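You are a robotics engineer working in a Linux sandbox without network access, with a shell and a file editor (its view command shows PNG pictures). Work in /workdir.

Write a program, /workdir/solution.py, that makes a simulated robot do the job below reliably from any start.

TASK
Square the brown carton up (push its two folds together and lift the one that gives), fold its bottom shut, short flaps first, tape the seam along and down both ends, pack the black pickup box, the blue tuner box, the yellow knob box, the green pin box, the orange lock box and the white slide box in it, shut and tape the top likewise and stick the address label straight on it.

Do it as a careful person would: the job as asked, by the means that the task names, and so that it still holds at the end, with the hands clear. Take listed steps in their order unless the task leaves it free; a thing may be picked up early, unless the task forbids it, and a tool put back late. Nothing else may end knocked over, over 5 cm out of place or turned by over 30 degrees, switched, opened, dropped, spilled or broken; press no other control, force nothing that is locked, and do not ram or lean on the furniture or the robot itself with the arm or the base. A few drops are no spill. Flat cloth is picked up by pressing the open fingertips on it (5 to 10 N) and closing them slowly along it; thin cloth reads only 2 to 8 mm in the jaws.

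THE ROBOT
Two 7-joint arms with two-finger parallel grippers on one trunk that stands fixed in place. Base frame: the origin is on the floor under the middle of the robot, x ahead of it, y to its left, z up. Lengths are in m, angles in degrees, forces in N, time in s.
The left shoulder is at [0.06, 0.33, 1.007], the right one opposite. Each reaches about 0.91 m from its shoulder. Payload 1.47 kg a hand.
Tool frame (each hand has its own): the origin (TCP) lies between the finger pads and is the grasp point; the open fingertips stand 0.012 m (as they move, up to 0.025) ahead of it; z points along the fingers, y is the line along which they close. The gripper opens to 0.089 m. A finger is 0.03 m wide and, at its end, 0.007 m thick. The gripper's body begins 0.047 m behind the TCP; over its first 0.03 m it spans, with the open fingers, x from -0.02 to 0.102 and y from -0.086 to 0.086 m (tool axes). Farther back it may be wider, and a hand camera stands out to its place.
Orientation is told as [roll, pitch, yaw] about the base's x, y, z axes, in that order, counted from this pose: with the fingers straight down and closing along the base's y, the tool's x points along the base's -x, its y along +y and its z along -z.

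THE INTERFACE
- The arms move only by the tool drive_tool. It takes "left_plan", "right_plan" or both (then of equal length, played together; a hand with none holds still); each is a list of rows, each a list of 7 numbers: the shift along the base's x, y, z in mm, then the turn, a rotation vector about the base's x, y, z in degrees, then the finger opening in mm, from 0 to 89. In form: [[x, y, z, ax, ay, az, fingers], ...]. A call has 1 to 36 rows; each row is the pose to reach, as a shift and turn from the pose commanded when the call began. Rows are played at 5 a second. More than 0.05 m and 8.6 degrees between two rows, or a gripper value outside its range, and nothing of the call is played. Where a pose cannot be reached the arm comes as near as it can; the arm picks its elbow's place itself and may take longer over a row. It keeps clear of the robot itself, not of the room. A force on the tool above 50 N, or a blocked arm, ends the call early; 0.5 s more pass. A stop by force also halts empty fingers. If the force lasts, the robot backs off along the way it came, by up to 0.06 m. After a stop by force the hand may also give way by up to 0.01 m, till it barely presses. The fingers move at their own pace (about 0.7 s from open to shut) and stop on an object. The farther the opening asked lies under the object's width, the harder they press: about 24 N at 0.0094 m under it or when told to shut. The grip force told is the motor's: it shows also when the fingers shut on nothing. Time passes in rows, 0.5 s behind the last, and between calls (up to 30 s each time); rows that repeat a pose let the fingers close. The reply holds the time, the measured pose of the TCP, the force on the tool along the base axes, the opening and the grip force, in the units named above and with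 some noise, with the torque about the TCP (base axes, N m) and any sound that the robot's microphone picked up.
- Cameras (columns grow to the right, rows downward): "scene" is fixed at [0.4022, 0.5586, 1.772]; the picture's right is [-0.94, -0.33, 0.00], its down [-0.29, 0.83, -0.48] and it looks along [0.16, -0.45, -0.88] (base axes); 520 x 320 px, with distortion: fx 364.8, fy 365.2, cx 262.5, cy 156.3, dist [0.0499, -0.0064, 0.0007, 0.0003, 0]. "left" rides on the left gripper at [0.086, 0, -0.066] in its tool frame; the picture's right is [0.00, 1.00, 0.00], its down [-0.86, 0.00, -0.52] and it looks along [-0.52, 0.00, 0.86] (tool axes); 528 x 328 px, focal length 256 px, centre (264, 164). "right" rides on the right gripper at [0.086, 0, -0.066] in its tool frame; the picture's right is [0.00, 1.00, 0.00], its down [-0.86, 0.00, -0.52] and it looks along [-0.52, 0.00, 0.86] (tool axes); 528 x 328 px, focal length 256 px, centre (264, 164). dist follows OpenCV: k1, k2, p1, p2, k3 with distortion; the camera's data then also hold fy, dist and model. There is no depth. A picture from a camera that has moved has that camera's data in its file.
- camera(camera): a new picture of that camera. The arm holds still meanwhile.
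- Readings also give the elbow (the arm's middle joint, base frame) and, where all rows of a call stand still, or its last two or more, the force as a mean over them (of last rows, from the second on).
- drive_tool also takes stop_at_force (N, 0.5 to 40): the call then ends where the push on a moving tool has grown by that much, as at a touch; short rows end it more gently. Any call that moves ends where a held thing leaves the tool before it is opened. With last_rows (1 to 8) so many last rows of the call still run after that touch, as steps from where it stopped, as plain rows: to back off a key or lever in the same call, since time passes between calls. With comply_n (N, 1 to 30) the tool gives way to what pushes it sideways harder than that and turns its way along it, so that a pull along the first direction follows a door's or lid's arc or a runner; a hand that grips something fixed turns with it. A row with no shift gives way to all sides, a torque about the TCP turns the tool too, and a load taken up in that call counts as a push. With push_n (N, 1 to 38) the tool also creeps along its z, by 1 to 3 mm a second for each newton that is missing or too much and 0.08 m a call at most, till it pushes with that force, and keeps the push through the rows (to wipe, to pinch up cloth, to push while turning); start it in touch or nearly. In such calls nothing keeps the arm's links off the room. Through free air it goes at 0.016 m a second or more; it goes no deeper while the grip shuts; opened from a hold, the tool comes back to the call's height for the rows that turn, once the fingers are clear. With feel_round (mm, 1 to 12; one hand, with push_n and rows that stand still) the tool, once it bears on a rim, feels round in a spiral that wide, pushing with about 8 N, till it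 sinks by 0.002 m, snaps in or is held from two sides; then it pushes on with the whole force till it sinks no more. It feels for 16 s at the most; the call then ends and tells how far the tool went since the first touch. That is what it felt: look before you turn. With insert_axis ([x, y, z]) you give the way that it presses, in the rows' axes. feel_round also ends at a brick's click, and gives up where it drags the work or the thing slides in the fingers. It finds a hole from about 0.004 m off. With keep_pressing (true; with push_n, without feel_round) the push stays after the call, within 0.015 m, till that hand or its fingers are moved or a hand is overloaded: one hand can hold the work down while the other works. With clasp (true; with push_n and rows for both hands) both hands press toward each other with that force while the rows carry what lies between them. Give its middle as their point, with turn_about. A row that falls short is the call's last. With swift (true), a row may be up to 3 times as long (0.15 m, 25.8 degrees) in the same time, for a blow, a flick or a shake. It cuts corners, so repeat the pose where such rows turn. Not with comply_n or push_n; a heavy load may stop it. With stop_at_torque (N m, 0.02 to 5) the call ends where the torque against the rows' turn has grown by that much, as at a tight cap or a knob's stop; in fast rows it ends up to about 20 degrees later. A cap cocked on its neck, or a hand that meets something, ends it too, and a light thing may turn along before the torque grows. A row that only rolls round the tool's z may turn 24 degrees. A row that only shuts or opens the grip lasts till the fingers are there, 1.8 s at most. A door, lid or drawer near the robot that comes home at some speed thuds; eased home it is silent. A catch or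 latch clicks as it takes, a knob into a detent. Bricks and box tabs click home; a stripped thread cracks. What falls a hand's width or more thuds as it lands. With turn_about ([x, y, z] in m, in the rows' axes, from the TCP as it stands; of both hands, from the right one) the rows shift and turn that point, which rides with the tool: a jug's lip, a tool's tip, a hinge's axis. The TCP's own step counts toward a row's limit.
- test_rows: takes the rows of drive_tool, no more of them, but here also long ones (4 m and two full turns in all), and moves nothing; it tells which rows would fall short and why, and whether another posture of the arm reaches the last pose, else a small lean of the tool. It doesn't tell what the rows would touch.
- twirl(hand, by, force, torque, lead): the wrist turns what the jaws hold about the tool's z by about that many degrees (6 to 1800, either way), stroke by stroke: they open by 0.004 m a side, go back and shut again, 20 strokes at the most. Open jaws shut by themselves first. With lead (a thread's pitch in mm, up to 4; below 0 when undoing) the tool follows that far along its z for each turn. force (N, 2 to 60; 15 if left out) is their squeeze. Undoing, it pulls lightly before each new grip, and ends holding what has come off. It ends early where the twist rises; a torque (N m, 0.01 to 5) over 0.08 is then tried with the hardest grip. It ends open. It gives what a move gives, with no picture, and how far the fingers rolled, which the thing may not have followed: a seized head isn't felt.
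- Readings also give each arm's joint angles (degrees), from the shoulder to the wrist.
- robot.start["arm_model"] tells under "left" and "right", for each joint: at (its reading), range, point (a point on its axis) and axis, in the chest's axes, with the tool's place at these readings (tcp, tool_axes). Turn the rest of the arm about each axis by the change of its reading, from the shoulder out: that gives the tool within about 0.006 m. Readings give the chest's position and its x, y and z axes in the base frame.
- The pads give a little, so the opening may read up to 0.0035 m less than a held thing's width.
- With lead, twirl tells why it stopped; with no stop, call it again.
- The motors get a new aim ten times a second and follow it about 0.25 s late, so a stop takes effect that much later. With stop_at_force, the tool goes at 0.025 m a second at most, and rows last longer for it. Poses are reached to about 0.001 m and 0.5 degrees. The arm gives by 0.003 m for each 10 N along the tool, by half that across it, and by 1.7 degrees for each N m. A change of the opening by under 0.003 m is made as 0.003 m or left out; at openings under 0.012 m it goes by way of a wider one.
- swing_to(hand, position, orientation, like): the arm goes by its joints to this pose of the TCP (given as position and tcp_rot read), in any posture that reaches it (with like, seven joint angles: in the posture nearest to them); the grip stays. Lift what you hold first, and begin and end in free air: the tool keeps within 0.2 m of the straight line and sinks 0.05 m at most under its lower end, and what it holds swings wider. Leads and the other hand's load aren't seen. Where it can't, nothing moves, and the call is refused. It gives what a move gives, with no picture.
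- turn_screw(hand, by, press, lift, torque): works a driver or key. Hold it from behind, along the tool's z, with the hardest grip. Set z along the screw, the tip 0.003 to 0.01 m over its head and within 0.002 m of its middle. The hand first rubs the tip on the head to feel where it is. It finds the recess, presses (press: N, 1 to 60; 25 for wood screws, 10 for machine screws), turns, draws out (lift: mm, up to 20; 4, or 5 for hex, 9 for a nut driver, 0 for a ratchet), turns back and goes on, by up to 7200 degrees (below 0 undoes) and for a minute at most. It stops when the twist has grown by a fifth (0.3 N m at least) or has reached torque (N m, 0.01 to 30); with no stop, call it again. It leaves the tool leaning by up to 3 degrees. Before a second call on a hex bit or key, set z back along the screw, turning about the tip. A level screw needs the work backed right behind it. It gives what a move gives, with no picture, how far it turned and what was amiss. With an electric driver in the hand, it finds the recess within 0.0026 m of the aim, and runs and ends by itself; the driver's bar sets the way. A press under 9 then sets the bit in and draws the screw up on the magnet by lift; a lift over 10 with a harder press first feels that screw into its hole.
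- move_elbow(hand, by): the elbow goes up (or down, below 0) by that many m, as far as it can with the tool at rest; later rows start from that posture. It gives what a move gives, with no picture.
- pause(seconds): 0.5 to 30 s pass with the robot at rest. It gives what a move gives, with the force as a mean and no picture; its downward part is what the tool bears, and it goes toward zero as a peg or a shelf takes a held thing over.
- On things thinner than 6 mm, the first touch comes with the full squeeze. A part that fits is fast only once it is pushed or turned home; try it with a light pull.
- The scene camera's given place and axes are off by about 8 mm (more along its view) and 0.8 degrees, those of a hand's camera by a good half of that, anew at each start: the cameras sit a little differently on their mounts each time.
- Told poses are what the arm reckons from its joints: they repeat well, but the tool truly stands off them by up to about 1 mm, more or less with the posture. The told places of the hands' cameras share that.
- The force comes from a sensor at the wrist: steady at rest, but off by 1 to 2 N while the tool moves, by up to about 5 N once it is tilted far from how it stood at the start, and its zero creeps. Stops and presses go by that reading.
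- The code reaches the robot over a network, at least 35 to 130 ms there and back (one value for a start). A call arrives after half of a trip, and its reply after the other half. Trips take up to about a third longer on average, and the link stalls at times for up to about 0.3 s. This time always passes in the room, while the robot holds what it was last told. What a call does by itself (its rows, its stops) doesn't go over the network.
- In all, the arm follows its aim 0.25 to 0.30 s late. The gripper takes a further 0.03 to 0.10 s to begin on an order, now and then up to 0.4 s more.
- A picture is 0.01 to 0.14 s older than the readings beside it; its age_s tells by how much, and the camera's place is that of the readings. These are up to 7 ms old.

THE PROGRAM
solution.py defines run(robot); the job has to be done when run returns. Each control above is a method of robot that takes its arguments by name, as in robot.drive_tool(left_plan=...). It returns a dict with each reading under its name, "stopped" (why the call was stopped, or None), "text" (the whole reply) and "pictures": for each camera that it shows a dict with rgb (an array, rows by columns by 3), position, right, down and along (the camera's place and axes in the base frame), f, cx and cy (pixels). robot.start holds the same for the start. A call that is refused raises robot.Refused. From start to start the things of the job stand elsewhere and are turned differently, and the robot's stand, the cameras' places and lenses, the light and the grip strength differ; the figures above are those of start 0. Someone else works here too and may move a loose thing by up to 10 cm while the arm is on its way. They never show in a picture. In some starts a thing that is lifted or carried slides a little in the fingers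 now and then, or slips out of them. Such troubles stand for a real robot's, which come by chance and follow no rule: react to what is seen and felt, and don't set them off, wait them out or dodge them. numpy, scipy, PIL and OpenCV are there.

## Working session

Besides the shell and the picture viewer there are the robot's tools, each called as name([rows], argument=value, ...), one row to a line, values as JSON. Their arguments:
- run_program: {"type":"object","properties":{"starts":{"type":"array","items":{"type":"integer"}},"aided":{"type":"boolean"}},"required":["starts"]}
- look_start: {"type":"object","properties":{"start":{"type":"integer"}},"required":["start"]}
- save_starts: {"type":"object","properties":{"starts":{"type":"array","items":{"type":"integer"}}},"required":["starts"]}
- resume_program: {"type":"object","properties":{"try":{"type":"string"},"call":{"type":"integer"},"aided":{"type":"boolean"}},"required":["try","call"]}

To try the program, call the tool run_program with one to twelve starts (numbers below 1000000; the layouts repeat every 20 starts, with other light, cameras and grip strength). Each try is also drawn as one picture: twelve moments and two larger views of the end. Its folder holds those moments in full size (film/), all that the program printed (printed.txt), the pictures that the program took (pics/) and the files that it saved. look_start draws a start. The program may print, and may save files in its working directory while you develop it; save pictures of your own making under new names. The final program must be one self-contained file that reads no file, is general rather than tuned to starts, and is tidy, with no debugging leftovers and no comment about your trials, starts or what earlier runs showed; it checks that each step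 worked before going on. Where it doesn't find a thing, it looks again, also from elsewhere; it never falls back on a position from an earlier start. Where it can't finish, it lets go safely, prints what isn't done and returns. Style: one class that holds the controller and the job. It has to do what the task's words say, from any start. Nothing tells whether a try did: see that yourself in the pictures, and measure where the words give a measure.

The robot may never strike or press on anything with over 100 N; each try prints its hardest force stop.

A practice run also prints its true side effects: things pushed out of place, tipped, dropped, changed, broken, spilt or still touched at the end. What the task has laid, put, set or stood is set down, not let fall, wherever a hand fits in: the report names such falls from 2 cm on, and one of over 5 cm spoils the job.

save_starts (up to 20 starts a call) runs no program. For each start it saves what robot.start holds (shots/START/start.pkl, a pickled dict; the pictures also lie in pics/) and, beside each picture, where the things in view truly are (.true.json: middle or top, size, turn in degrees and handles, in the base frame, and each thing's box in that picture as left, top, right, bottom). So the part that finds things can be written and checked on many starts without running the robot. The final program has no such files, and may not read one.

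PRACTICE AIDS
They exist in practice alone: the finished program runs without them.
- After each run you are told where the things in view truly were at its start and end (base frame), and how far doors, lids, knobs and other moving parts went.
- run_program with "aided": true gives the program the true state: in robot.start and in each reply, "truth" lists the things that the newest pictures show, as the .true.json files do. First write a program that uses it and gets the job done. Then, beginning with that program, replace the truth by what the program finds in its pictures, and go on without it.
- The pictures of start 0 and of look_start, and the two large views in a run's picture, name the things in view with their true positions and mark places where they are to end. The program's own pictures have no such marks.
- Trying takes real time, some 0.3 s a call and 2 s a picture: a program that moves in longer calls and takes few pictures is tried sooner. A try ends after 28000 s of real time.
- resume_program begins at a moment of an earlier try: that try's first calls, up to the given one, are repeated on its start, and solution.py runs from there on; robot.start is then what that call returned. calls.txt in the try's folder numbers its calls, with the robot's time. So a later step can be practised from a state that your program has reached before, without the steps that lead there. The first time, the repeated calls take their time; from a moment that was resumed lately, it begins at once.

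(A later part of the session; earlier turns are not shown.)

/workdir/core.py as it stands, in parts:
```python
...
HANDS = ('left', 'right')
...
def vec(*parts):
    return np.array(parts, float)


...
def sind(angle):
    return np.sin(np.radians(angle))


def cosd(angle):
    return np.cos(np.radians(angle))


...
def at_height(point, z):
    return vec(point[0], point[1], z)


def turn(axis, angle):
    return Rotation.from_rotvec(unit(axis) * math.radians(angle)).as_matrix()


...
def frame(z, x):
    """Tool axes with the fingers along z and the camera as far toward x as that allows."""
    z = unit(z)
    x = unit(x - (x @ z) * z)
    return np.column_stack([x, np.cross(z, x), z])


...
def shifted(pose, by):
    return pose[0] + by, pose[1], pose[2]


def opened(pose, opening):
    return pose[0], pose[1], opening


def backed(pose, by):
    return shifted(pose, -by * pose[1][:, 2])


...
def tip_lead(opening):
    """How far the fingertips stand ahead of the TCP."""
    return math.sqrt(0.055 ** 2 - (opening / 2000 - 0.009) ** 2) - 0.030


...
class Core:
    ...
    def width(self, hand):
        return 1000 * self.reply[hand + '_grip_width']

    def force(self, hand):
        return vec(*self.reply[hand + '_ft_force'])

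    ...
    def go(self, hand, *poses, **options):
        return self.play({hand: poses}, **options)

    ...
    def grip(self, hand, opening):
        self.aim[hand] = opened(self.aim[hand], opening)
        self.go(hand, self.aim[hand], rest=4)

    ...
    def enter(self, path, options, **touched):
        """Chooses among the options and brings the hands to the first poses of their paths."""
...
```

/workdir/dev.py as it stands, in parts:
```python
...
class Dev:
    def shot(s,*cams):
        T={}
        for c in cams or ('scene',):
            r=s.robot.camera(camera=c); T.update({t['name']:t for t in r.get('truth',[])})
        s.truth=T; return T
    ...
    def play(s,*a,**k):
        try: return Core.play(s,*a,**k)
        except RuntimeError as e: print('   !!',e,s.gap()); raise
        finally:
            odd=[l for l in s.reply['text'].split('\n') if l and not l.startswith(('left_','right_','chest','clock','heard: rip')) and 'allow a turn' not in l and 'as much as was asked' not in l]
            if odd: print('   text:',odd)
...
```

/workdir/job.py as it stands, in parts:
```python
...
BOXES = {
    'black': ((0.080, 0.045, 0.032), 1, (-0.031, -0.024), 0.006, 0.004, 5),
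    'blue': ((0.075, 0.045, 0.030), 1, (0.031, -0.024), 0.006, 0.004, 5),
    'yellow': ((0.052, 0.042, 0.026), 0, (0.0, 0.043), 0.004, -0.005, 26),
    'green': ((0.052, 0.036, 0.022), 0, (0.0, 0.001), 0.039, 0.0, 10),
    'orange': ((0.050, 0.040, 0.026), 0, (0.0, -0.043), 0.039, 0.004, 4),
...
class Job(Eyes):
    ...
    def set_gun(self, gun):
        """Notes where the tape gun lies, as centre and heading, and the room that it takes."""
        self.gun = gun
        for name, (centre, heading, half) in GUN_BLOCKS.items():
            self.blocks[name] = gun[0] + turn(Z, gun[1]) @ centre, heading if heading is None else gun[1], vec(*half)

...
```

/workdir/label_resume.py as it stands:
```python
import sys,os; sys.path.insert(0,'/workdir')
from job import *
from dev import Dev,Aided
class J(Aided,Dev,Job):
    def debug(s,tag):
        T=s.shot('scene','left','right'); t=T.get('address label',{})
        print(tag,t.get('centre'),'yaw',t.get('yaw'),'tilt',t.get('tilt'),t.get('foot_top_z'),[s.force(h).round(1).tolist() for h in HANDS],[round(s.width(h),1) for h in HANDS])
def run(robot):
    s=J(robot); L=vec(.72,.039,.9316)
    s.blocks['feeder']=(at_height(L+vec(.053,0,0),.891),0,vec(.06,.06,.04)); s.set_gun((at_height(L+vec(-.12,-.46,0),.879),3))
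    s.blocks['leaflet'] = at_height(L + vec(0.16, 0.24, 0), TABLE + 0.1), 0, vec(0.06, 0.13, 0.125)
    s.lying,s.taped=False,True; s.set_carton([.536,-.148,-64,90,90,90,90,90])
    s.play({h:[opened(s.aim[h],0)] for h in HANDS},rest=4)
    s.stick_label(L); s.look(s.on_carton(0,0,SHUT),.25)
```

run_program(starts=[0,20,19,39], aided=true)

```text
start 0: the program ran to its end; ended at 121 s after 76 calls; force stops 0; side effects: sh label is still touched; picture: runs/078_start0/film.png
truly, at the start (base frame, m): brown carton middle [0.517, -0.08, 0.852], turned -62.0 degrees; black pickup box middle [0.469, 0.255, 0.866], turned -174.0 degrees; brown carton inside top [0.482, -0.099, 0.923], turned -62.0 degrees; blue tuner box middle [0.467, 0.383, 0.865], turned -179.0 degrees; yellow knob box middle [0.62, 0.334, 0.863], turned 26.0 degrees; green pin box middle [0.602, 0.229, 0.861], turned -17.0 degrees; orange lock box middle [0.621, 0.158, 0.863], turned -105.0 degrees; white slide box middle [0.532, 0.122, 0.865], turned 39.0 degrees; address label middle [0.72, 0.039, 0.932], turned -90.0 degrees; brown carton left bottom flap middle [0.432, -0.086, 0.858], turned to 0.0 degrees (shut 90.0, open 0.0); brown carton front bottom flap middle [0.445, -0.119, 0.852], turned to 0.0 degrees (shut 90.0, open 0.0); brown carton left wall middle [0.5, -0.049, 0.858], turned to 2.0 degrees (shut 90.0, open 0.0); brown carton back bottom flap middle [0.511, -0.242, 0.861], turned to 0.0 degrees (shut 90.0, open 0.0); brown carton left top flap middle [0.568, -0.013, 0.858], turned to 0.0 degrees (shut 90.0, open 0.0); brown carton back wall middle [0.583, -0.204, 0.861], turned to 178.0 degrees (shut 90.0, open 0.0); brown carton front top flap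 middle [0.588, -0.042, 0.852], turned to 0.0 degrees (shut 90.0, open 0.0)
truly, at the end (base frame, m): brown carton middle [0.517, -0.08, 0.852], turned -62.0 degrees; black pickup box middle [0.469, 0.255, 0.866], turned -174.0 degrees; brown carton inside top [0.482, -0.099, 0.923], turned -62.0 degrees; blue tuner box middle [0.467, 0.383, 0.865], turned -179.0 degrees; yellow knob box middle [0.62, 0.334, 0.863], turned 26.0 degrees; green pin box middle [0.602, 0.229, 0.861], turned -17.0 degrees; orange lock box middle [0.621, 0.158, 0.863], turned -105.0 degrees; white slide box middle [0.532, 0.122, 0.865], turned 39.0 degrees; address label middle [0.718, 0.04, 0.933], turned -91.0 degrees; label feeder middle [0.771, 0.04, 0.893], turned -91.0 degrees; brown carton left top flap middle [0.568, -0.013, 0.858], turned to 0.0 degrees (shut 90.0, open 0.0); brown carton front top flap middle [0.588, -0.042, 0.852], turned to 0.0 degrees (shut 90.0, open 0.0); brown carton back top flap middle [0.654, -0.165, 0.861], turned to 0.0 degrees (shut 90.0, open 0.0); brown carton left wall middle [0.5, -0.049, 0.858], turned to 2.0 degrees (shut 90.0, open 0.0); brown carton left bottom flap middle [0.432, -0.086, 0.858], turned to 0.0 degrees (shut 90.0, open 0.0); brown carton front bottom flap middle [0.445, -0.119, 0.852], turned to 0.0 degrees (shut 90.0, open 0.0)
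truly, parts that move: brown carton left bottom flap turns from 90 (shut) to 0 (open) degrees: 0 at the start, 0 to 0 on the way, 0 at the end; brown carton front bottom flap turns from 90 (shut) to 0 (open) degrees: 0 at the start, 0 to 0 on the way, 0 at the end; brown carton left wall turns from 90 (shut) to 0 (open) degrees: 2 at the start, 2 to 2 on the way, 2 at the end; brown carton back bottom flap turns from 90 (shut) to 0 (open) degrees: 0 at the start, 0 to 0 on the way, 0 at the end; brown carton left top flap turns from 90 (shut) to 0 (open) degrees: 0 at the start, 0 to 0 on the way, 0 at the end; brown carton back wall turns from 90 (shut) to 0 (open) degrees: 178 at the start, 178 to 178 on the way, 178 at the end; brown carton front top flap turns from 90 (shut) to 0 (open) degrees: 0 at the start, 0 to 0 on the way, 0 at the end; brown carton back top flap turns from 90 (shut) to 0 (open) degrees: 0 at the start, 0 to 0 on the way, 0 at the end
left 1 5 18 0 w0.3 z-0.2 x2.0 | w0.3 z-2.4 x4.3 | w0.3 z-4.4 x5.4 | w0.3 z-4.0 x3.9
left 1 5 19.5 0 w0.3 z0.0 x3.8 | w0.3 z-2.6 x5.1 | w0.3 z-1.4 x3.5 | w0.3 z-3.9 x4.9
left 1 5 21 0 w0.3 z-1.6 x2.9 | w0.9 z-2.9 x5.5 | w0.9 z-3.5 x3.3 | w0.3 z-3.9 x3.3
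left 1 5 22.5 0 ['w0.9 z-0.7 x5.9', 'w0.9 z0.0 x0.9'] FREE {'name': 'address label', 'centre': [0.718, 0.04, 0.933], 'size': [0.076, 0.06, 0.0], 'yaw': -91.0, 'tilt': 0, 'foot_top_z': [0.931, 0.934]} 19.7

start 20: the program ran to its end; ended at 177 s after 126 calls; force stops 0; side effects: none; picture: runs/078_start20/film.png
truly, at the start (base frame, m): brown carton middle [0.517, -0.08, 0.852], turned -62.0 degrees; black pickup box middle [0.469, 0.255, 0.866], turned -174.0 degrees; brown carton inside top [0.482, -0.099, 0.923], turned -62.0 degrees; blue tuner box middle [0.467, 0.383, 0.865], turned -179.0 degrees; yellow knob box middle [0.62, 0.334, 0.863], turned 26.0 degrees; green pin box middle [0.602, 0.229, 0.861], turned -17.0 degrees; orange lock box middle [0.621, 0.158, 0.863], turned -105.0 degrees; white slide box middle [0.532, 0.122, 0.865], turned 39.0 degrees; address label middle [0.72, 0.039, 0.932], turned -90.0 degrees; brown carton left bottom flap middle [0.432, -0.086, 0.858], turned to 0.0 degrees (shut 90.0, open 0.0); brown carton front bottom flap middle [0.445, -0.119, 0.852], turned to 0.0 degrees (shut 90.0, open 0.0); brown carton left wall middle [0.5, -0.049, 0.858], turned to 2.0 degrees (shut 90.0, open 0.0); brown carton left top flap middle [0.568, -0.013, 0.858], turned to 0.0 degrees (shut 90.0, open 0.0); brown carton back bottom flap middle [0.511, -0.242, 0.861], turned to 0.0 degrees (shut 90.0, open 0.0); brown carton front top flap middle [0.588, -0.042, 0.852], turned to 0.0 degrees (shut 90.0, open 0.0); brown carton back wall middle [0.583, -0.204, 0.861], turned to 178.0 degrees (shut 90.0, open 0.0)
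truly, at the end (base frame, m): brown carton middle [0.517, -0.08, 0.852], turned -62.0 degrees; black pickup box middle [0.469, 0.255, 0.866], turned -174.0 degrees; brown carton inside top [0.482, -0.099, 0.923], turned -62.0 degrees; blue tuner box middle [0.467, 0.383, 0.865], turned -179.0 degrees; yellow knob box middle [0.62, 0.334, 0.863], turned 26.0 degrees; green pin box middle [0.602, 0.229, 0.861], turned -17.0 degrees; orange lock box middle [0.621, 0.158, 0.863], turned -105.0 degrees; white slide box middle [0.532, 0.122, 0.865], turned 39.0 degrees; address label middle [0.719, 0.038, 0.932], turned -89.0 degrees; brown carton left top flap middle [0.568, -0.013, 0.858], turned to 0.0 degrees (shut 90.0, open 0.0); brown carton front top flap middle [0.588, -0.042, 0.852], turned to 0.0 degrees (shut 90.0, open 0.0); label feeder middle [0.772, 0.038, 0.893], turned -89.0 degrees; brown carton left wall middle [0.5, -0.049, 0.858], turned to 2.0 degrees (shut 90.0, open 0.0); brown carton back top flap middle [0.654, -0.165, 0.861], turned to 0.0 degrees (shut 90.0, open 0.0); brown carton left bottom flap middle [0.432, -0.086, 0.858], turned to 0.0 degrees (shut 90.0, open 0.0); brown carton front bottom flap middle [0.445, -0.119, 0.852], turned to 0.0 degrees (shut 90.0, open 0.0)
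truly, parts that move: brown carton left bottom flap turns from 90 (shut) to 0 (open) degrees: 0 at the start, 0 to 0 on the way, 0 at the end; brown carton front bottom flap turns from 90 (shut) to 0 (open) degrees: 0 at the start, 0 to 0 on the way, 0 at the end; brown carton left wall turns from 90 (shut) to 0 (open) degrees: 2 at the start, 2 to 2 on the way, 2 at the end; brown carton left top flap turns from 90 (shut) to 0 (open) degrees: 0 at the start, 0 to 0 on the way, 0 at the end; brown carton back bottom flap turns from 90 (shut) to 0 (open) degrees: 0 at the start, 0 to 0 on the way, 0 at the end; brown carton front top flap turns from 90 (shut) to 0 (open) degrees: 0 at the start, 0 to 0 on the way, 0 at the end; brown carton back wall turns from 90 (shut) to 0 (open) degrees: 178 at the start, 178 to 178 on the way, 178 at the end; brown carton back top flap turns from 90 (shut) to 0 (open) degrees: 0 at the start, 0 to 0 on the way, 0 at the end
right -1 5 18 0 w0.3 z1.2 x2.3 | w0.3 z-0.1 x4.7 | w0.3 z0.2 x5.1 | w0.3 z-0.2 x4.3
right -1 5 19.5 0 w0.3 z2.5 x3.3 | w0.3 z0.0 x5.0 | w0.3 z0.0 x4.1 | w0.3 z-1.7 x2.7
right -1 5 21 0 w0.3 z1.1 x6.0 | w0.3 z0.0 x2.9 | w0.3 z0.2 x4.7 | w0.3 z-4.1 x3.1
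right -1 5 22.5 0 w0.9 z0.9 x5.1 | w0.3 z-2.8 x2.0 | w0.3 z-0.1 x3.4 | w0.9 z-2.2 x1.5
   refused left [  13.   12.   31.  113. -100.   92.  -14.] it found no way there; nothing moved
   refused left [ 18.   2.  18. 127. -64.  44.  -1.] it found no way there; nothing moved
   refused left [  -1.   18.   40.  122. -114.   85.   29.] it found no way there; nothing moved
   refused left [   2.    1.   48.  120. -134.   58.   37.] it found no way there; nothing moved
   refused left [ -16.    5.   50.  139. -120.   73.   33.] it found no way there; nothing moved
left -1 the arms found no way to the work
   refused left [  29.   10.    6.  130. -123.   61.  -81.] it found no way there; nothing moved
   refused left [  44.   21.   -6.  124. -133.   57. -114.] it found no way there; nothing moved
   refused left [  44.   21.   -6.  124. -133.   57. -114.] it found no way there; nothing moved
   refused left [  43.   -0.  -11.  136. -133.   42. -117.] it found no way there; nothing moved
   refused left [  53.   -2.    3.  122. -109.   54. -131.] it found no way there; nothing moved
left 1 the arms found no way to the work

start 19: the program ran to its end; ended at 83 s after 54 calls; force stops 0; side effects: sh label is still touched; picture: runs/078_start19/film.png
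truly, at the start (base frame, m): brown carton middle [0.432, -0.105, 0.852], turned -68.0 degrees; black pickup box middle [0.367, 0.112, 0.866], turned -23.0 degrees; brown carton inside top [0.395, -0.12, 0.923], turned -68.0 degrees; blue tuner box middle [0.398, 0.319, 0.865], turned 33.0 degrees; yellow knob box middle [0.52, 0.08, 0.863], turned 166.0 degrees; green pin box middle [0.374, 0.201, 0.861], turned -113.0 degrees; orange lock box middle [0.527, 0.291, 0.863], turned -166.0 degrees; white slide box middle [0.542, 0.162, 0.865], turned -52.0 degrees; address label middle [0.62, -0.011, 0.932], turned -90.0 degrees; brown carton left bottom flap middle [0.347, -0.102, 0.858], turned to 0.0 degrees (shut 90.0, open 0.0); brown carton front bottom flap middle [0.356, -0.136, 0.852], turned to 0.0 degrees (shut 90.0, open 0.0); brown carton left wall middle [0.419, -0.073, 0.858], turned to 2.0 degrees (shut 90.0, open 0.0); brown carton back bottom flap middle [0.409, -0.265, 0.861], turned to 0.0 degrees (shut 90.0, open 0.0); brown carton back wall middle [0.484, -0.235, 0.861], turned to 178.0 degrees (shut 90.0, open 0.0); brown carton left top flap middle [0.49, -0.043, 0.858], turned to 0.0 degrees (shut 90.0, open 0.0); brown carton front top flap middle [0.507, -0.075, 0.852], turned to 0.0 degrees (shut 90.0, open 0.0)
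truly, at the end (base frame, m): brown carton middle [0.432, -0.105, 0.852], turned -68.0 degrees; black pickup box middle [0.367, 0.112, 0.866], turned -23.0 degrees; brown carton inside top [0.395, -0.12, 0.923], turned -68.0 degrees; blue tuner box middle [0.398, 0.319, 0.865], turned 33.0 degrees; yellow knob box middle [0.52, 0.08, 0.863], turned 166.0 degrees; green pin box middle [0.374, 0.201, 0.861], turned -113.0 degrees; orange lock box middle [0.527, 0.291, 0.863], turned -166.0 degrees; white slide box middle [0.542, 0.162, 0.865], turned -52.0 degrees; address label middle [0.618, -0.011, 0.938], turned -90.0 degrees; label feeder middle [0.672, -0.011, 0.893], turned -90.0 degrees; brown carton left top flap middle [0.49, -0.043, 0.858], turned to 0.0 degrees (shut 90.0, open 0.0); brown carton front top flap middle [0.507, -0.075, 0.852], turned to 0.0 degrees (shut 90.0, open 0.0); brown carton left wall middle [0.419, -0.073, 0.858], turned to 2.0 degrees (shut 90.0, open 0.0); brown carton back top flap middle [0.56, -0.204, 0.861], turned to 0.0 degrees (shut 90.0, open 0.0); brown carton left bottom flap middle [0.347, -0.102, 0.858], turned to 0.0 degrees (shut 90.0, open 0.0); brown carton front bottom flap middle [0.356, -0.136, 0.852], turned to 0.0 degrees (shut 90.0, open 0.0)
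truly, parts that move: brown carton left bottom flap turns from 90 (shut) to 0 (open) degrees: 0 at the start, 0 to 0 on the way, 0 at the end; brown carton front bottom flap turns from 90 (shut) to 0 (open) degrees: 0 at the start, 0 to 0 on the way, 0 at the end; brown carton left wall turns from 90 (shut) to 0 (open) degrees: 2 at the start, 2 to 2 on the way, 2 at the end; brown carton back bottom flap turns from 90 (shut) to 0 (open) degrees: 0 at the start, 0 to 0 on the way, 0 at the end; brown carton back wall turns from 90 (shut) to 0 (open) degrees: 178 at the start, 178 to 178 on the way, 178 at the end; brown carton left top flap turns from 90 (shut) to 0 (open) degrees: 0 at the start, 0 to 0 on the way, 0 at the end; brown carton front top flap turns from 90 (shut) to 0 (open) degrees: 0 at the start, 0 to 0 on the way, 0 at the end; brown carton back top flap turns from 90 (shut) to 0 (open) degrees: 0 at the start, 0 to 0 on the way, 0 at the end
left 1 5 12 0 w0.4 z0.1 x4.0 | w0.4 z-3.5 x3.6 | w0.4 z-3.0 x3.1 | w0.4 z-3.8 x3.5
left 1 5 15 0 w0.4 z0.1 x3.5 | w0.4 z-4.0 x3.6 | w0.4 z-1.9 x3.1 | w0.4 z-4.0 x3.5
left 1 15 18 0 ['w0.4 z0.1 x3.0', 'w0.4 z-0.1 x0.1'] FREE {'name': 'address label', 'centre': [0.618, -0.011, 0.938], 'size': [0.076, 0.06, 0.0], 'yaw': -90.0, 'tilt': 8, 'foot_top_z': [0.935, 0.941]} 23.2

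start 39: the program ran to its end; ended at 44 s after 30 calls; force stops 0; side effects: sh label is still touched; picture: runs/078_start39/film.png
truly, at the start (base frame, m): brown carton middle [0.432, -0.105, 0.852], turned -68.0 degrees; black pickup box middle [0.367, 0.112, 0.866], turned -23.0 degrees; brown carton inside top [0.395, -0.12, 0.923], turned -68.0 degrees; blue tuner box middle [0.398, 0.319, 0.865], turned 33.0 degrees; yellow knob box middle [0.52, 0.08, 0.863], turned 166.0 degrees; green pin box middle [0.374, 0.201, 0.861], turned -113.0 degrees; orange lock box middle [0.527, 0.291, 0.863], turned -166.0 degrees; white slide box middle [0.542, 0.162, 0.865], turned -52.0 degrees; address label middle [0.62, -0.011, 0.932], turned -90.0 degrees; brown carton left bottom flap middle [0.347, -0.102, 0.858], turned to 0.0 degrees (shut 90.0, open 0.0); brown carton left wall middle [0.419, -0.073, 0.858], turned to 2.0 degrees (shut 90.0, open 0.0); brown carton front bottom flap middle [0.356, -0.136, 0.852], turned to 0.0 degrees (shut 90.0, open 0.0); brown carton left top flap middle [0.49, -0.043, 0.858], turned to 0.0 degrees (shut 90.0, open 0.0); brown carton back bottom flap middle [0.409, -0.265, 0.861], turned to 0.0 degrees (shut 90.0, open 0.0); brown carton back wall middle [0.484, -0.235, 0.861], turned to 178.0 degrees (shut 90.0, open 0.0); brown carton front top flap middle [0.507, -0.075, 0.852], turned to 0.0 degrees (shut 90.0, open 0.0)
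truly, at the end (base frame, m): brown carton middle [0.432, -0.105, 0.852], turned -68.0 degrees; black pickup box middle [0.367, 0.112, 0.866], turned -23.0 degrees; brown carton inside top [0.395, -0.12, 0.923], turned -68.0 degrees; blue tuner box middle [0.398, 0.319, 0.865], turned 33.0 degrees; yellow knob box middle [0.52, 0.08, 0.863], turned 166.0 degrees; green pin box middle [0.374, 0.201, 0.861], turned -113.0 degrees; orange lock box middle [0.527, 0.291, 0.863], turned -166.0 degrees; white slide box middle [0.542, 0.162, 0.865], turned -52.0 degrees; address label middle [0.617, -0.011, 0.932], turned -90.0 degrees; label feeder middle [0.673, -0.011, 0.893], turned -90.0 degrees; brown carton left top flap middle [0.49, -0.043, 0.858], turned to 0.0 degrees (shut 90.0, open 0.0); brown carton front top flap middle [0.507, -0.075, 0.852], turned to 0.0 degrees (shut 90.0, open 0.0); brown carton left wall middle [0.419, -0.073, 0.858], turned to 2.0 degrees (shut 90.0, open 0.0); brown carton back top flap middle [0.56, -0.204, 0.861], turned to 0.0 degrees (shut 90.0, open 0.0); brown carton back wall middle [0.484, -0.235, 0.861], turned to 178.0 degrees (shut 90.0, open 0.0); brown carton left bottom flap middle [0.347, -0.102, 0.858], turned to 0.0 degrees (shut 90.0, open 0.0)
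truly, parts that move: brown carton left bottom flap turns from 90 (shut) to 0 (open) degrees: 0 at the start, 0 to 0 on the way, 0 at the end; brown carton left wall turns from 90 (shut) to 0 (open) degrees: 2 at the start, 2 to 2 on the way, 2 at the end; brown carton front bottom flap turns from 90 (shut) to 0 (open) degrees: 0 at the start, 0 to 0 on the way, 0 at the end; brown carton left top flap turns from 90 (shut) to 0 (open) degrees: 0 at the start, 0 to 0 on the way, 0 at the end; brown carton back bottom flap turns from 90 (shut) to 0 (open) degrees: 0 at the start, 0 to 0 on the way, 0 at the end; brown carton back wall turns from 90 (shut) to 0 (open) degrees: 178 at the start, 178 to 178 on the way, 178 at the end; brown carton front top flap turns from 90 (shut) to 0 (open) degrees: 0 at the start, 0 to 0 on the way, 0 at the end; brown carton back top flap turns from 90 (shut) to 0 (open) degrees: 0 at the start, 0 to 0 on the way, 0 at the end
right -1 5 18 0 w0.4 z0.5 x4.8 | w0.4 z-0.6 x4.5 | w0.4 z0.0 x4.3 | w0.4 z-2.4 x5.5
right -1 0 18 0 ['w0.4 z0.0 x-1.0'] FREE {'name': 'address label', 'centre': [0.617, -0.011, 0.932], 'size': [0.076, 0.06, 0.0], 'yaw': -90.0, 'tilt': 1, 'foot_top_z': [0.931, 0.933]} 22.4
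```

```bash
cd /workdir
cat > solution.py <<'EOF'
import sys,os; sys.path.insert(0,'/workdir')
from job import *
from dev import Dev,layout
class J(Dev,Job): quiet=True
def run(robot):
    n=int(os.getcwd().split('start')[-1])
    s=J(robot); T={t['name']:t for t in robot.start['truth']}; L=vec(*T['address label']['centre'])
    for b in BOXES:
        t=([T[k] for k in T if k.startswith(b+' ')] or [None])[0]
        if t: s.blocks[b]=(vec(*t['centre']),t['yaw'],vec(*t['size'])/2)
    s.blocks['feeder']=(at_height(L+vec(.053,0,0),.891),0,vec(.06,.06,.04)); s.set_gun((at_height(L+vec(-.12,-.46,0),.879),3))
    s.play({h:[opened(s.aim[h],0)] for h in HANDS},rest=4)
    def pinch(side,opening=0,tilt=5,depth=18,up=0,roll=0):
        z=cosd(tilt)*X-sind(tilt)*Z
        return L-.01*X+up/1000*Z-z*(.02-depth/1000+tip_lead(0)),turn(z,roll)@frame(z,side*Y),opening
    def path(h,o): return [backed(pinch(o,24),.06),pinch(o,24)]
    plain=[dict(up=u) for u in (0,2,1,2.5,0,2,1,2.5)]
    roll=[dict(roll=r) for r in (3,6,-6,12)]
    high=[dict(up=u,depth=d) for u,d in((4,18),(4,16),(6,16),(6,14))]
    part=[dict(up=3,depth=17,stage=g) for g in (8,5,3)]
    wide=[dict(wide=60),dict(wide=60,up=2),dict(move=(-3,0,0)),dict(move=(0,0,4)),dict(depth=17),dict(depth=17,up=2),dict(depth=16,up=2)]
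    plan={0:roll+high+part+wide,20:wide+part+high+roll}.get(n,plain+roll+high+part+wide)
    H='left'; o=s.enter(path,{H:[1,-1]},feeder=0)[H]
    for c in plan:
        k={a:b for a,b in c.items() if a in('tilt','depth','up','roll')}
        s.go(H,pinch(o,c.get('wide',24),**k),step=.01,rest=2); F0=s.force(H); extra=''
        if 'stage' in c: s.grip(H,c['stage']); extra=f"stage w{s.width(H):.1f} {(s.force(H)-F0).round(1)}"
        if 'move' in c: s.go(H,*[shifted(pinch(o,0,**k),vec(*c['move'])/1000*f) for f in (.3,.7,1)],rest=3)
        else: s.grip(H,0)
        p=s.aim[H]; F1=s.force(H)-F0; w=s.width(H); tq=s.reply['left_torque']
        s.go(H,shifted(p,vec(-.002,0,0)),rest=2); F2=s.force(H)-F0
        print(c,extra,f'w{w:.1f} z{F1[2]:.1f} x{F2[0]:.1f}',end=' | ')
        if abs(F2[0])<1.2:
            t=s.shot('scene').get('address label'); print('FREE?',t and (t['centre'],t['tilt'],t['foot_top_z']))
            s.go(H,shifted(p,vec(-.005,0,0)),rest=2); F2=s.force(H)-F0; print(F2.round(1))
            if abs(F2[0])<1.5: return
        s.go(H,p); s.grip(H,24)
EOF
```

```text
(no output)
```

run_program(starts=[0,20,7,11,3], aided=true)

```text
start 0: the program ran to its end; ended at 63 s after 42 calls; force stops 0; side effects: sh label is still touched; picture: runs/079_start0/film.png
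truly, at the start (base frame, m): brown carton middle [0.517, -0.08, 0.852], turned -62.0 degrees; black pickup box middle [0.469, 0.255, 0.866], turned -174.0 degrees; brown carton inside top [0.482, -0.099, 0.923], turned -62.0 degrees; blue tuner box middle [0.467, 0.383, 0.865], turned -179.0 degrees; yellow knob box middle [0.62, 0.334, 0.863], turned 26.0 degrees; green pin box middle [0.602, 0.229, 0.861], turned -17.0 degrees; orange lock box middle [0.621, 0.158, 0.863], turned -105.0 degrees; white slide box middle [0.532, 0.122, 0.865], turned 39.0 degrees; address label middle [0.72, 0.039, 0.932], turned -90.0 degrees; brown carton left bottom flap middle [0.432, -0.086, 0.858], turned to 0.0 degrees (shut 90.0, open 0.0); brown carton front bottom flap middle [0.445, -0.119, 0.852], turned to 0.0 degrees (shut 90.0, open 0.0); brown carton left wall middle [0.5, -0.049, 0.858], turned to 2.0 degrees (shut 90.0, open 0.0); brown carton back bottom flap middle [0.511, -0.242, 0.861], turned to 0.0 degrees (shut 90.0, open 0.0); brown carton left top flap middle [0.568, -0.013, 0.858], turned to 0.0 degrees (shut 90.0, open 0.0); brown carton back wall middle [0.583, -0.204, 0.861], turned to 178.0 degrees (shut 90.0, open 0.0); brown carton front top flap middle [0.588, -0.042, 0.852], turned to 0.0 degrees (shut 90.0, open 0.0)
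truly, at the end (base frame, m): brown carton middle [0.517, -0.08, 0.852], turned -62.0 degrees; black pickup box middle [0.469, 0.255, 0.866], turned -174.0 degrees; brown carton inside top [0.482, -0.099, 0.923], turned -62.0 degrees; blue tuner box middle [0.467, 0.383, 0.865], turned -179.0 degrees; yellow knob box middle [0.62, 0.334, 0.863], turned 26.0 degrees; green pin box middle [0.602, 0.229, 0.861], turned -17.0 degrees; orange lock box middle [0.621, 0.158, 0.863], turned -105.0 degrees; white slide box middle [0.532, 0.122, 0.865], turned 39.0 degrees; address label middle [0.715, 0.04, 0.941], turned -91.0 degrees; label feeder middle [0.772, 0.04, 0.893], turned -91.0 degrees; brown carton left top flap middle [0.568, -0.013, 0.858], turned to 0.0 degrees (shut 90.0, open 0.0); brown carton front top flap middle [0.588, -0.042, 0.852], turned to 0.0 degrees (shut 90.0, open 0.0); brown carton left wall middle [0.5, -0.049, 0.858], turned to 2.0 degrees (shut 90.0, open 0.0); brown carton back top flap middle [0.654, -0.165, 0.861], turned to 0.0 degrees (shut 90.0, open 0.0); brown carton left bottom flap middle [0.432, -0.086, 0.858], turned to 0.0 degrees (shut 90.0, open 0.0); brown carton front bottom flap middle [0.445, -0.119, 0.852], turned to 0.0 degrees (shut 90.0, open 0.0)
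truly, parts that move: brown carton left bottom flap turns from 90 (shut) to 0 (open) degrees: 0 at the start, 0 to 0 on the way, 0 at the end; brown carton front bottom flap turns from 90 (shut) to 0 (open) degrees: 0 at the start, 0 to 0 on the way, 0 at the end; brown carton left wall turns from 90 (shut) to 0 (open) degrees: 2 at the start, 2 to 2 on the way, 2 at the end; brown carton back bottom flap turns from 90 (shut) to 0 (open) degrees: 0 at the start, 0 to 0 on the way, 0 at the end; brown carton left top flap turns from 90 (shut) to 0 (open) degrees: 0 at the start, 0 to 0 on the way, 0 at the end; brown carton back wall turns from 90 (shut) to 0 (open) degrees: 178 at the start, 178 to 178 on the way, 178 at the end; brown carton front top flap turns from 90 (shut) to 0 (open) degrees: 0 at the start, 0 to 0 on the way, 0 at the end; brown carton back top flap turns from 90 (shut) to 0 (open) degrees: 0 at the start, 0 to 0 on the way, 0 at the end
{'roll': 3}  w1.5 z-0.1 x3.4 | {'roll': 6}  w2.7 z0.1 x5.6 | {'roll': -6}  w2.7 z0.0 x5.3 | {'roll': 12}  w5.3 z0.0 x4.7 | {'up': 4, 'depth': 18}  w0.3 z-4.0 x4.8 | {'up': 4, 'depth': 16}  w0.3 z-4.5 x4.5 | {'up': 6, 'depth': 16}  w0.3 z0.2 x0.0 | FREE? ([0.718, 0.039, 0.941], 9, [0.938, 0.944])
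[0.  0.  0.3]

start 20: the program ran to its end; ended at 64 s after 41 calls; force stops 0; side effects: sh label is still touched; picture: runs/079_start20/film.png
truly, at the start (base frame, m): brown carton middle [0.517, -0.08, 0.852], turned -62.0 degrees; black pickup box middle [0.469, 0.255, 0.866], turned -174.0 degrees; brown carton inside top [0.482, -0.099, 0.923], turned -62.0 degrees; blue tuner box middle [0.467, 0.383, 0.865], turned -179.0 degrees; yellow knob box middle [0.62, 0.334, 0.863], turned 26.0 degrees; green pin box middle [0.602, 0.229, 0.861], turned -17.0 degrees; orange lock box middle [0.621, 0.158, 0.863], turned -105.0 degrees; white slide box middle [0.532, 0.122, 0.865], turned 39.0 degrees; address label middle [0.72, 0.039, 0.932], turned -90.0 degrees; brown carton left bottom flap middle [0.432, -0.086, 0.858], turned to 0.0 degrees (shut 90.0, open 0.0); brown carton front bottom flap middle [0.445, -0.119, 0.852], turned to 0.0 degrees (shut 90.0, open 0.0); brown carton left wall middle [0.5, -0.049, 0.858], turned to 2.0 degrees (shut 90.0, open 0.0); brown carton left top flap middle [0.568, -0.013, 0.858], turned to 0.0 degrees (shut 90.0, open 0.0); brown carton back bottom flap middle [0.511, -0.242, 0.861], turned to 0.0 degrees (shut 90.0, open 0.0); brown carton front top flap middle [0.588, -0.042, 0.852], turned to 0.0 degrees (shut 90.0, open 0.0); brown carton back wall middle [0.583, -0.204, 0.861], turned to 178.0 degrees (shut 90.0, open 0.0)
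truly, at the end (base frame, m): brown carton middle [0.517, -0.08, 0.852], turned -62.0 degrees; black pickup box middle [0.469, 0.255, 0.866], turned -174.0 degrees; brown carton inside top [0.482, -0.099, 0.923], turned -62.0 degrees; blue tuner box middle [0.467, 0.383, 0.865], turned -179.0 degrees; yellow knob box middle [0.62, 0.334, 0.863], turned 26.0 degrees; green pin box middle [0.602, 0.229, 0.861], turned -17.0 degrees; orange lock box middle [0.621, 0.158, 0.863], turned -105.0 degrees; white slide box middle [0.532, 0.122, 0.865], turned 39.0 degrees; address label middle [0.715, 0.04, 0.936], turned -90.0 degrees; label feeder middle [0.772, 0.039, 0.893], turned -91.0 degrees; brown carton left top flap middle [0.568, -0.013, 0.858], turned to 0.0 degrees (shut 90.0, open 0.0); brown carton front top flap middle [0.588, -0.042, 0.852], turned to 0.0 degrees (shut 90.0, open 0.0); brown carton left wall middle [0.5, -0.049, 0.858], turned to 2.0 degrees (shut 90.0, open 0.0); brown carton back top flap middle [0.654, -0.165, 0.861], turned to 0.0 degrees (shut 90.0, open 0.0); brown carton back wall middle [0.583, -0.204, 0.861], turned to 178.0 degrees (shut 90.0, open 0.0); brown carton left bottom flap middle [0.432, -0.086, 0.858], turned to 0.0 degrees (shut 90.0, open 0.0)
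truly, parts that move: brown carton left bottom flap turns from 90 (shut) to 0 (open) degrees: 0 at the start, 0 to 0 on the way, 0 at the end; brown carton front bottom flap turns from 90 (shut) to 0 (open) degrees: 0 at the start, 0 to 0 on the way, 0 at the end; brown carton left wall turns from 90 (shut) to 0 (open) degrees: 2 at the start, 2 to 2 on the way, 2 at the end; brown carton left top flap turns from 90 (shut) to 0 (open) degrees: 0 at the start, 0 to 0 on the way, 0 at the end; brown carton back bottom flap turns from 90 (shut) to 0 (open) degrees: 0 at the start, 0 to 0 on the way, 0 at the end; brown carton front top flap turns from 90 (shut) to 0 (open) degrees: 0 at the start, 0 to 0 on the way, 0 at the end; brown carton back wall turns from 90 (shut) to 0 (open) degrees: 178 at the start, 178 to 178 on the way, 178 at the end; brown carton back top flap turns from 90 (shut) to 0 (open) degrees: 0 at the start, 0 to 0 on the way, 0 at the end
{'wide': 60}  w0.3 z0.1 x4.1 | {'wide': 60, 'up': 2}  w0.3 z-2.4 x3.7 | {'move': (-3, 0, 0)}  w0.3 z-0.1 x10.0 | {'move': (0, 0, 4)}  w0.3 z-6.5 x4.9 | {'depth': 17}  w0.3 z0.1 x5.6 | {'depth': 17, 'up': 2}  w0.3 z0.1 x0.1 | FREE? ([0.717, 0.039, 0.936], 6, [0.933, 0.938])
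[0.1 0.1 0.1]

start 7: the program ran to its end; ended at 23 s after 16 calls; force stops 0; side effects: sh label is still touched; picture: runs/079_start7/film.png
truly, at the start (base frame, m): brown carton middle [0.395, -0.191, 0.852], turned -87.0 degrees; black pickup box middle [0.423, 0.243, 0.866], turned 18.0 degrees; brown carton inside top [0.356, -0.193, 0.923], turned -87.0 degrees; blue tuner box middle [0.434, 0.005, 0.865], turned -100.0 degrees; yellow knob box middle [0.523, 0.013, 0.863], turned -83.0 degrees; green pin box middle [0.455, 0.174, 0.861], turned -3.0 degrees; orange lock box middle [0.391, 0.111, 0.863], turned 15.0 degrees; white slide box middle [0.536, 0.144, 0.865], turned 0.0 degrees; address label middle [0.62, -0.061, 0.932], turned -90.0 degrees; brown carton left bottom flap middle [0.316, -0.159, 0.858], turned to 0.0 degrees (shut 90.0, open 0.0); brown carton left wall middle [0.394, -0.156, 0.858], turned to 2.0 degrees (shut 90.0, open 0.0); brown carton front bottom flap middle [0.314, -0.195, 0.852], turned to 0.0 degrees (shut 90.0, open 0.0); brown carton left top flap middle [0.471, -0.152, 0.858], turned to 0.0 degrees (shut 90.0, open 0.0); brown carton back bottom flap middle [0.321, -0.334, 0.861], turned to 0.0 degrees (shut 90.0, open 0.0); brown carton front top flap middle [0.477, -0.187, 0.852], turned to 0.0 degrees (shut 90.0, open 0.0); brown carton back wall middle [0.402, -0.33, 0.861], turned to 178.0 degrees (shut 90.0, open 0.0)
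truly, at the end (base frame, m): brown carton middle [0.395, -0.191, 0.852], turned -87.0 degrees; black pickup box middle [0.423, 0.243, 0.866], turned 18.0 degrees; brown carton inside top [0.356, -0.193, 0.923], turned -87.0 degrees; blue tuner box middle [0.434, 0.005, 0.865], turned -100.0 degrees; yellow knob box middle [0.523, 0.013, 0.863], turned -83.0 degrees; green pin box middle [0.455, 0.174, 0.861], turned -3.0 degrees; orange lock box middle [0.391, 0.111, 0.863], turned 15.0 degrees; white slide box middle [0.536, 0.144, 0.865], turned 0.0 degrees; address label middle [0.615, -0.062, 0.935], turned -90.0 degrees; label feeder middle [0.673, -0.061, 0.893], turned -90.0 degrees; brown carton left top flap middle [0.471, -0.152, 0.858], turned to 0.0 degrees (shut 90.0, open 0.0); brown carton front top flap middle [0.477, -0.187, 0.852], turned to 0.0 degrees (shut 90.0, open 0.0); brown carton left wall middle [0.394, -0.156, 0.858], turned to 2.0 degrees (shut 90.0, open 0.0); brown carton left bottom flap middle [0.316, -0.159, 0.858], turned to 0.0 degrees (shut 90.0, open 0.0); brown carton front bottom flap middle [0.314, -0.195, 0.852], turned to 0.0 degrees (shut 90.0, open 0.0); brown carton back bottom flap middle [0.321, -0.334, 0.861], turned to 0.0 degrees (shut 90.0, open 0.0)
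truly, parts that move: brown carton left bottom flap turns from 90 (shut) to 0 (open) degrees: 0 at the start, 0 to 0 on the way, 0 at the end; brown carton left wall turns from 90 (shut) to 0 (open) degrees: 2 at the start, 2 to 2 on the way, 2 at the end; brown carton front bottom flap turns from 90 (shut) to 0 (open) degrees: 0 at the start, 0 to 0 on the way, 0 at the end; brown carton left top flap turns from 90 (shut) to 0 (open) degrees: 0 at the start, 0 to 0 on the way, 0 at the end; brown carton back bottom flap turns from 90 (shut) to 0 (open) degrees: 0 at the start, 0 to 0 on the way, 0 at the end; brown carton front top flap turns from 90 (shut) to 0 (open) degrees: 0 at the start, 0 to 0 on the way, 0 at the end; brown carton back wall turns from 90 (shut) to 0 (open) degrees: 178 at the start, 178 to 178 on the way, 178 at the end; brown carton back top flap turns from 90 (shut) to 0 (open) degrees: 0 at the start, 0 to 0 on the way, 0 at the end
{'up': 0}  w0.3 z0.8 x5.3 | {'up': 2}  w0.3 z-0.3 x0.1 | FREE? ([0.618, -0.062, 0.935], 3, [0.933, 0.936])
[0. 0. 0.]

start 11: the program ran to its end; ended at 122 s after 76 calls; force stops 0; side effects: sh label is still touched; picture: runs/079_start11/film.png
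truly, at the start (base frame, m): brown carton middle [0.609, -0.307, 0.852], turned -73.0 degrees; black pickup box middle [0.533, -0.079, 0.866], turned -76.0 degrees; brown carton inside top [0.571, -0.319, 0.923], turned -73.0 degrees; blue tuner box middle [0.53, 0.041, 0.865], turned 27.0 degrees; yellow knob box middle [0.653, -0.102, 0.863], turned 97.0 degrees; green pin box middle [0.556, 0.146, 0.861], turned -28.0 degrees; orange lock box middle [0.642, 0.131, 0.863], turned -10.0 degrees; white slide box middle [0.684, 0.014, 0.865], turned -92.0 degrees; address label middle [0.77, -0.161, 0.932], turned -90.0 degrees; brown carton left bottom flap middle [0.524, -0.297, 0.858], turned to 0.0 degrees (shut 90.0, open 0.0); brown carton front bottom flap middle [0.531, -0.332, 0.852], turned to 0.0 degrees (shut 90.0, open 0.0); brown carton left wall middle [0.598, -0.274, 0.858], turned to 2.0 degrees (shut 90.0, open 0.0)
truly, at the end (base frame, m): black pickup box middle [0.533, -0.079, 0.866], turned -76.0 degrees; brown carton inside top [0.571, -0.319, 0.923], turned -73.0 degrees; blue tuner box middle [0.53, 0.041, 0.865], turned 27.0 degrees; yellow knob box middle [0.653, -0.102, 0.863], turned 97.0 degrees; green pin box middle [0.556, 0.146, 0.861], turned -28.0 degrees; orange lock box middle [0.642, 0.131, 0.863], turned -10.0 degrees; white slide box middle [0.684, 0.014, 0.865], turned -92.0 degrees; address label middle [0.764, -0.16, 0.936], turned -91.0 degrees; label feeder middle [0.822, -0.16, 0.893], turned -91.0 degrees; brown carton left top flap middle [0.672, -0.251, 0.858], turned to 0.0 degrees (shut 90.0, open 0.0); brown carton front top flap middle [0.686, -0.283, 0.852], turned to 0.0 degrees (shut 90.0, open 0.0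); brown carton left wall middle [0.598, -0.274, 0.858], turned to 2.0 degrees (shut 90.0, open 0.0); brown carton left bottom flap middle [0.524, -0.297, 0.858], turned to 0.0 degrees (shut 90.0, open 0.0); brown carton back top flap middle [0.728, -0.417, 0.861], turned to 0.0 degrees (shut 90.0, open 0.0); brown carton front bottom flap middle [0.531, -0.332, 0.852], turned to 0.0 degrees (shut 90.0, open 0.0); brown carton back wall middle [0.65, -0.441, 0.861], turned to 178.0 degrees (shut 90.0, open 0.0)
truly, parts that move: brown carton left bottom flap turns from 90 (shut) to 0 (open) degrees: 0 at the start, 0 to 0 on the way, 0 at the end; brown carton front bottom flap turns from 90 (shut) to 0 (open) degrees: 0 at the start, 0 to 0 on the way, 0 at the end; brown carton left wall turns from 90 (shut) to 0 (open) degrees: 2 at the start, 2 to 2 on the way, 2 at the end; brown carton left top flap turns from 90 (shut) to 0 (open) degrees: 0 at the start, 0 to 0 on the way, 0 at the end; brown carton front top flap turns from 90 (shut) to 0 (open) degrees: 0 at the start, 0 to 0 on the way, 0 at the end; brown carton back top flap turns from 90 (shut) to 0 (open) degrees: 0 at the start, 0 to 0 on the way, 0 at the end; brown carton back wall turns from 90 (shut) to 0 (open) degrees: 178 at the start, 178 to 178 on the way, 178 at the end
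{'up': 0}  w0.3 z1.5 x2.0 | {'up': 2}  w0.3 z0.0 x2.6 | {'up': 1}  w0.3 z0.0 x2.1 | {'up': 2.5}  w0.3 z-1.9 x5.0 | {'up': 0}  w0.3 z0.0 x4.0 | {'up': 2}  w0.3 z-1.5 x5.1 | {'up': 1}  w0.3 z0.0 x4.0 | {'up': 2.5}  w0.3 z-3.5 x3.3 | {'roll': 3}  w1.3 z0.2 x5.3 | {'roll': 6}  w2.4 z0.4 x6.0 | {'roll': -6}  w2.4 z0.7 x5.9 | {'roll': 12}  w5.1 z0.0 x5.9 | {'up': 4, 'depth': 18}  w0.3 z-4.1 x3.8 | {'up': 4, 'depth': 16}  w0.3 z-0.1 x0.2 | FREE? ([0.767, -0.16, 0.936], 2, [0.934, 0.938])
[0.1 0.  0.2]

start 3: the program ran to its end; ended at 23 s after 16 calls; force stops 0; side effects: sh label is still touched; picture: runs/079_start3/film.png
truly, at the start (base frame, m): brown carton middle [0.573, -0.103, 0.852], turned -73.0 degrees; black pickup box middle [0.506, 0.133, 0.866], turned -26.0 degrees; brown carton inside top [0.535, -0.115, 0.923], turned -73.0 degrees; blue tuner box middle [0.513, 0.279, 0.865], turned -96.0 degrees; yellow knob box middle [0.618, 0.22, 0.863], turned -74.0 degrees; green pin box middle [0.674, 0.35, 0.861], turned -4.0 degrees; orange lock box middle [0.674, 0.124, 0.863], turned -60.0 degrees; white slide box middle [0.59, 0.092, 0.865], turned -104.0 degrees; address label middle [0.77, 0.039, 0.932], turned -90.0 degrees; brown carton left bottom flap middle [0.488, -0.092, 0.858], turned to 0.0 degrees (shut 90.0, open 0.0); brown carton front bottom flap middle [0.495, -0.127, 0.852], turned to 0.0 degrees (shut 90.0, open 0.0); brown carton left wall middle [0.563, -0.07, 0.858], turned to 2.0 degrees (shut 90.0, open 0.0); brown carton back bottom flap middle [0.535, -0.261, 0.861], turned to 0.0 degrees (shut 90.0, open 0.0); brown carton left top flap middle [0.637, -0.047, 0.858], turned to 0.0 degrees (shut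 90.0, open 0.0); brown carton back wall middle [0.613, -0.237, 0.861], turned to 178.0 degrees (shut 90.0, open 0.0); brown carton front top flap middle [0.651, -0.08, 0.852], turned to 0.0 degrees (shut 90.0, open 0.0)
truly, at the end (base frame, m): brown carton middle [0.573, -0.103, 0.852], turned -73.0 degrees; black pickup box middle [0.506, 0.133, 0.866], turned -26.0 degrees; brown carton inside top [0.535, -0.115, 0.923], turned -73.0 degrees; blue tuner box middle [0.513, 0.279, 0.865], turned -96.0 degrees; yellow knob box middle [0.618, 0.22, 0.863], turned -74.0 degrees; green pin box middle [0.674, 0.35, 0.861], turned -4.0 degrees; orange lock box middle [0.674, 0.124, 0.863], turned -60.0 degrees; white slide box middle [0.59, 0.092, 0.865], turned -104.0 degrees; address label middle [0.766, 0.039, 0.935], turned -91.0 degrees; label feeder middle [0.823, 0.039, 0.893], turned -90.0 degrees; brown carton left top flap middle [0.637, -0.047, 0.858], turned to 0.0 degrees (shut 90.0, open 0.0); brown carton front top flap middle [0.651, -0.08, 0.852], turned to 0.0 degrees (shut 90.0, open 0.0); brown carton left wall middle [0.563, -0.07, 0.858], turned to 2.0 degrees (shut 90.0, open 0.0); brown carton back top flap middle [0.691, -0.213, 0.861], turned to 0.0 degrees (shut 90.0, open 0.0); brown carton left bottom flap middle [0.488, -0.092, 0.858], turned to 0.0 degrees (shut 90.0, open 0.0); brown carton front bottom flap middle [0.495, -0.127, 0.852], turned to 0.0 degrees (shut 90.0, open 0.0)
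truly, parts that move: brown carton left bottom flap turns from 90 (shut) to 0 (open) degrees: 0 at the start, 0 to 0 on the way, 0 at the end; brown carton front bottom flap turns from 90 (shut) to 0 (open) degrees: 0 at the start, 0 to 0 on the way, 0 at the end; brown carton left wall turns from 90 (shut) to 0 (open) degrees: 2 at the start, 2 to 2 on the way, 2 at the end; brown carton back bottom flap turns from 90 (shut) to 0 (open) degrees: 0 at the start, 0 to 0 on the way, 0 at the end; brown carton left top flap turns from 90 (shut) to 0 (open) degrees: 0 at the start, 0 to 0 on the way, 0 at the end; brown carton back wall turns from 90 (shut) to 0 (open) degrees: 178 at the start, 178 to 178 on the way, 178 at the end; brown carton front top flap turns from 90 (shut) to 0 (open) degrees: 0 at the start, 0 to 0 on the way, 0 at the end; brown carton back top flap turns from 90 (shut) to 0 (open) degrees: 0 at the start, 0 to 0 on the way, 0 at the end
{'up': 0}  w0.5 z0.0 x2.5 | {'up': 2}  w0.5 z0.0 x0.1 | FREE? ([0.768, 0.039, 0.935], 4, [0.933, 0.937])
[ 0.1  0.  -0.1]
```

```bash
cd /workdir
python - <<'EOF'
s=open('/workdir/solution.py').read()
a=s.index("    plan={0:"); b=s.index("    H='left'")
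s=s[:a]+"""    under=[dict(under=u,depth=16) for u in (1,3,6)]
    push=[dict(push=p) for p in ((3,0,0),(0,4,0),(0,0,-4))]
    part=[dict(up=4,depth=16,stage=g) for g in (10,6,3)]
    big=[dict(up=u,depth=d) for u,d in ((8,14),(8,14),(8,14),(6,16),(6,16),(6,16),(6,16))]
    plan={0:under+part+big,20:push+part+under+big,11:big+under}[n]
"""+s[b:]
s=s.replace("""        if 'move' in c:""","""        if 'under' in c:
            s.go(H,pinch(o,24,up=12+c['under'],**k),step=.003,rest=10); t=s.shot('scene').get('address label'); extra=str((t and (t['centre'],t['tilt']),(s.force(H)-F0).round(1)))
            s.go(H,pinch(o,24,up=-1,**k),step=.003,rest=2); t=s.shot('scene').get('address label'); extra+=str((t and (t['centre'],t['tilt']),(s.force(H)-F0).round(1)))
        if 'move' in c:""").replace("""        p=s.aim[H];""","""        if 'push' in c: p=s.aim[H]; s.go(H,shifted(p,vec(*c['push'])/1000),rest=5); extra=str((s.force(H)-F0).round(1)); s.go(H,p,rest=1)
        p=s.aim[H];""")
open('/workdir/solution.py','w').write(s)
EOF
```

```text
(no output)
```

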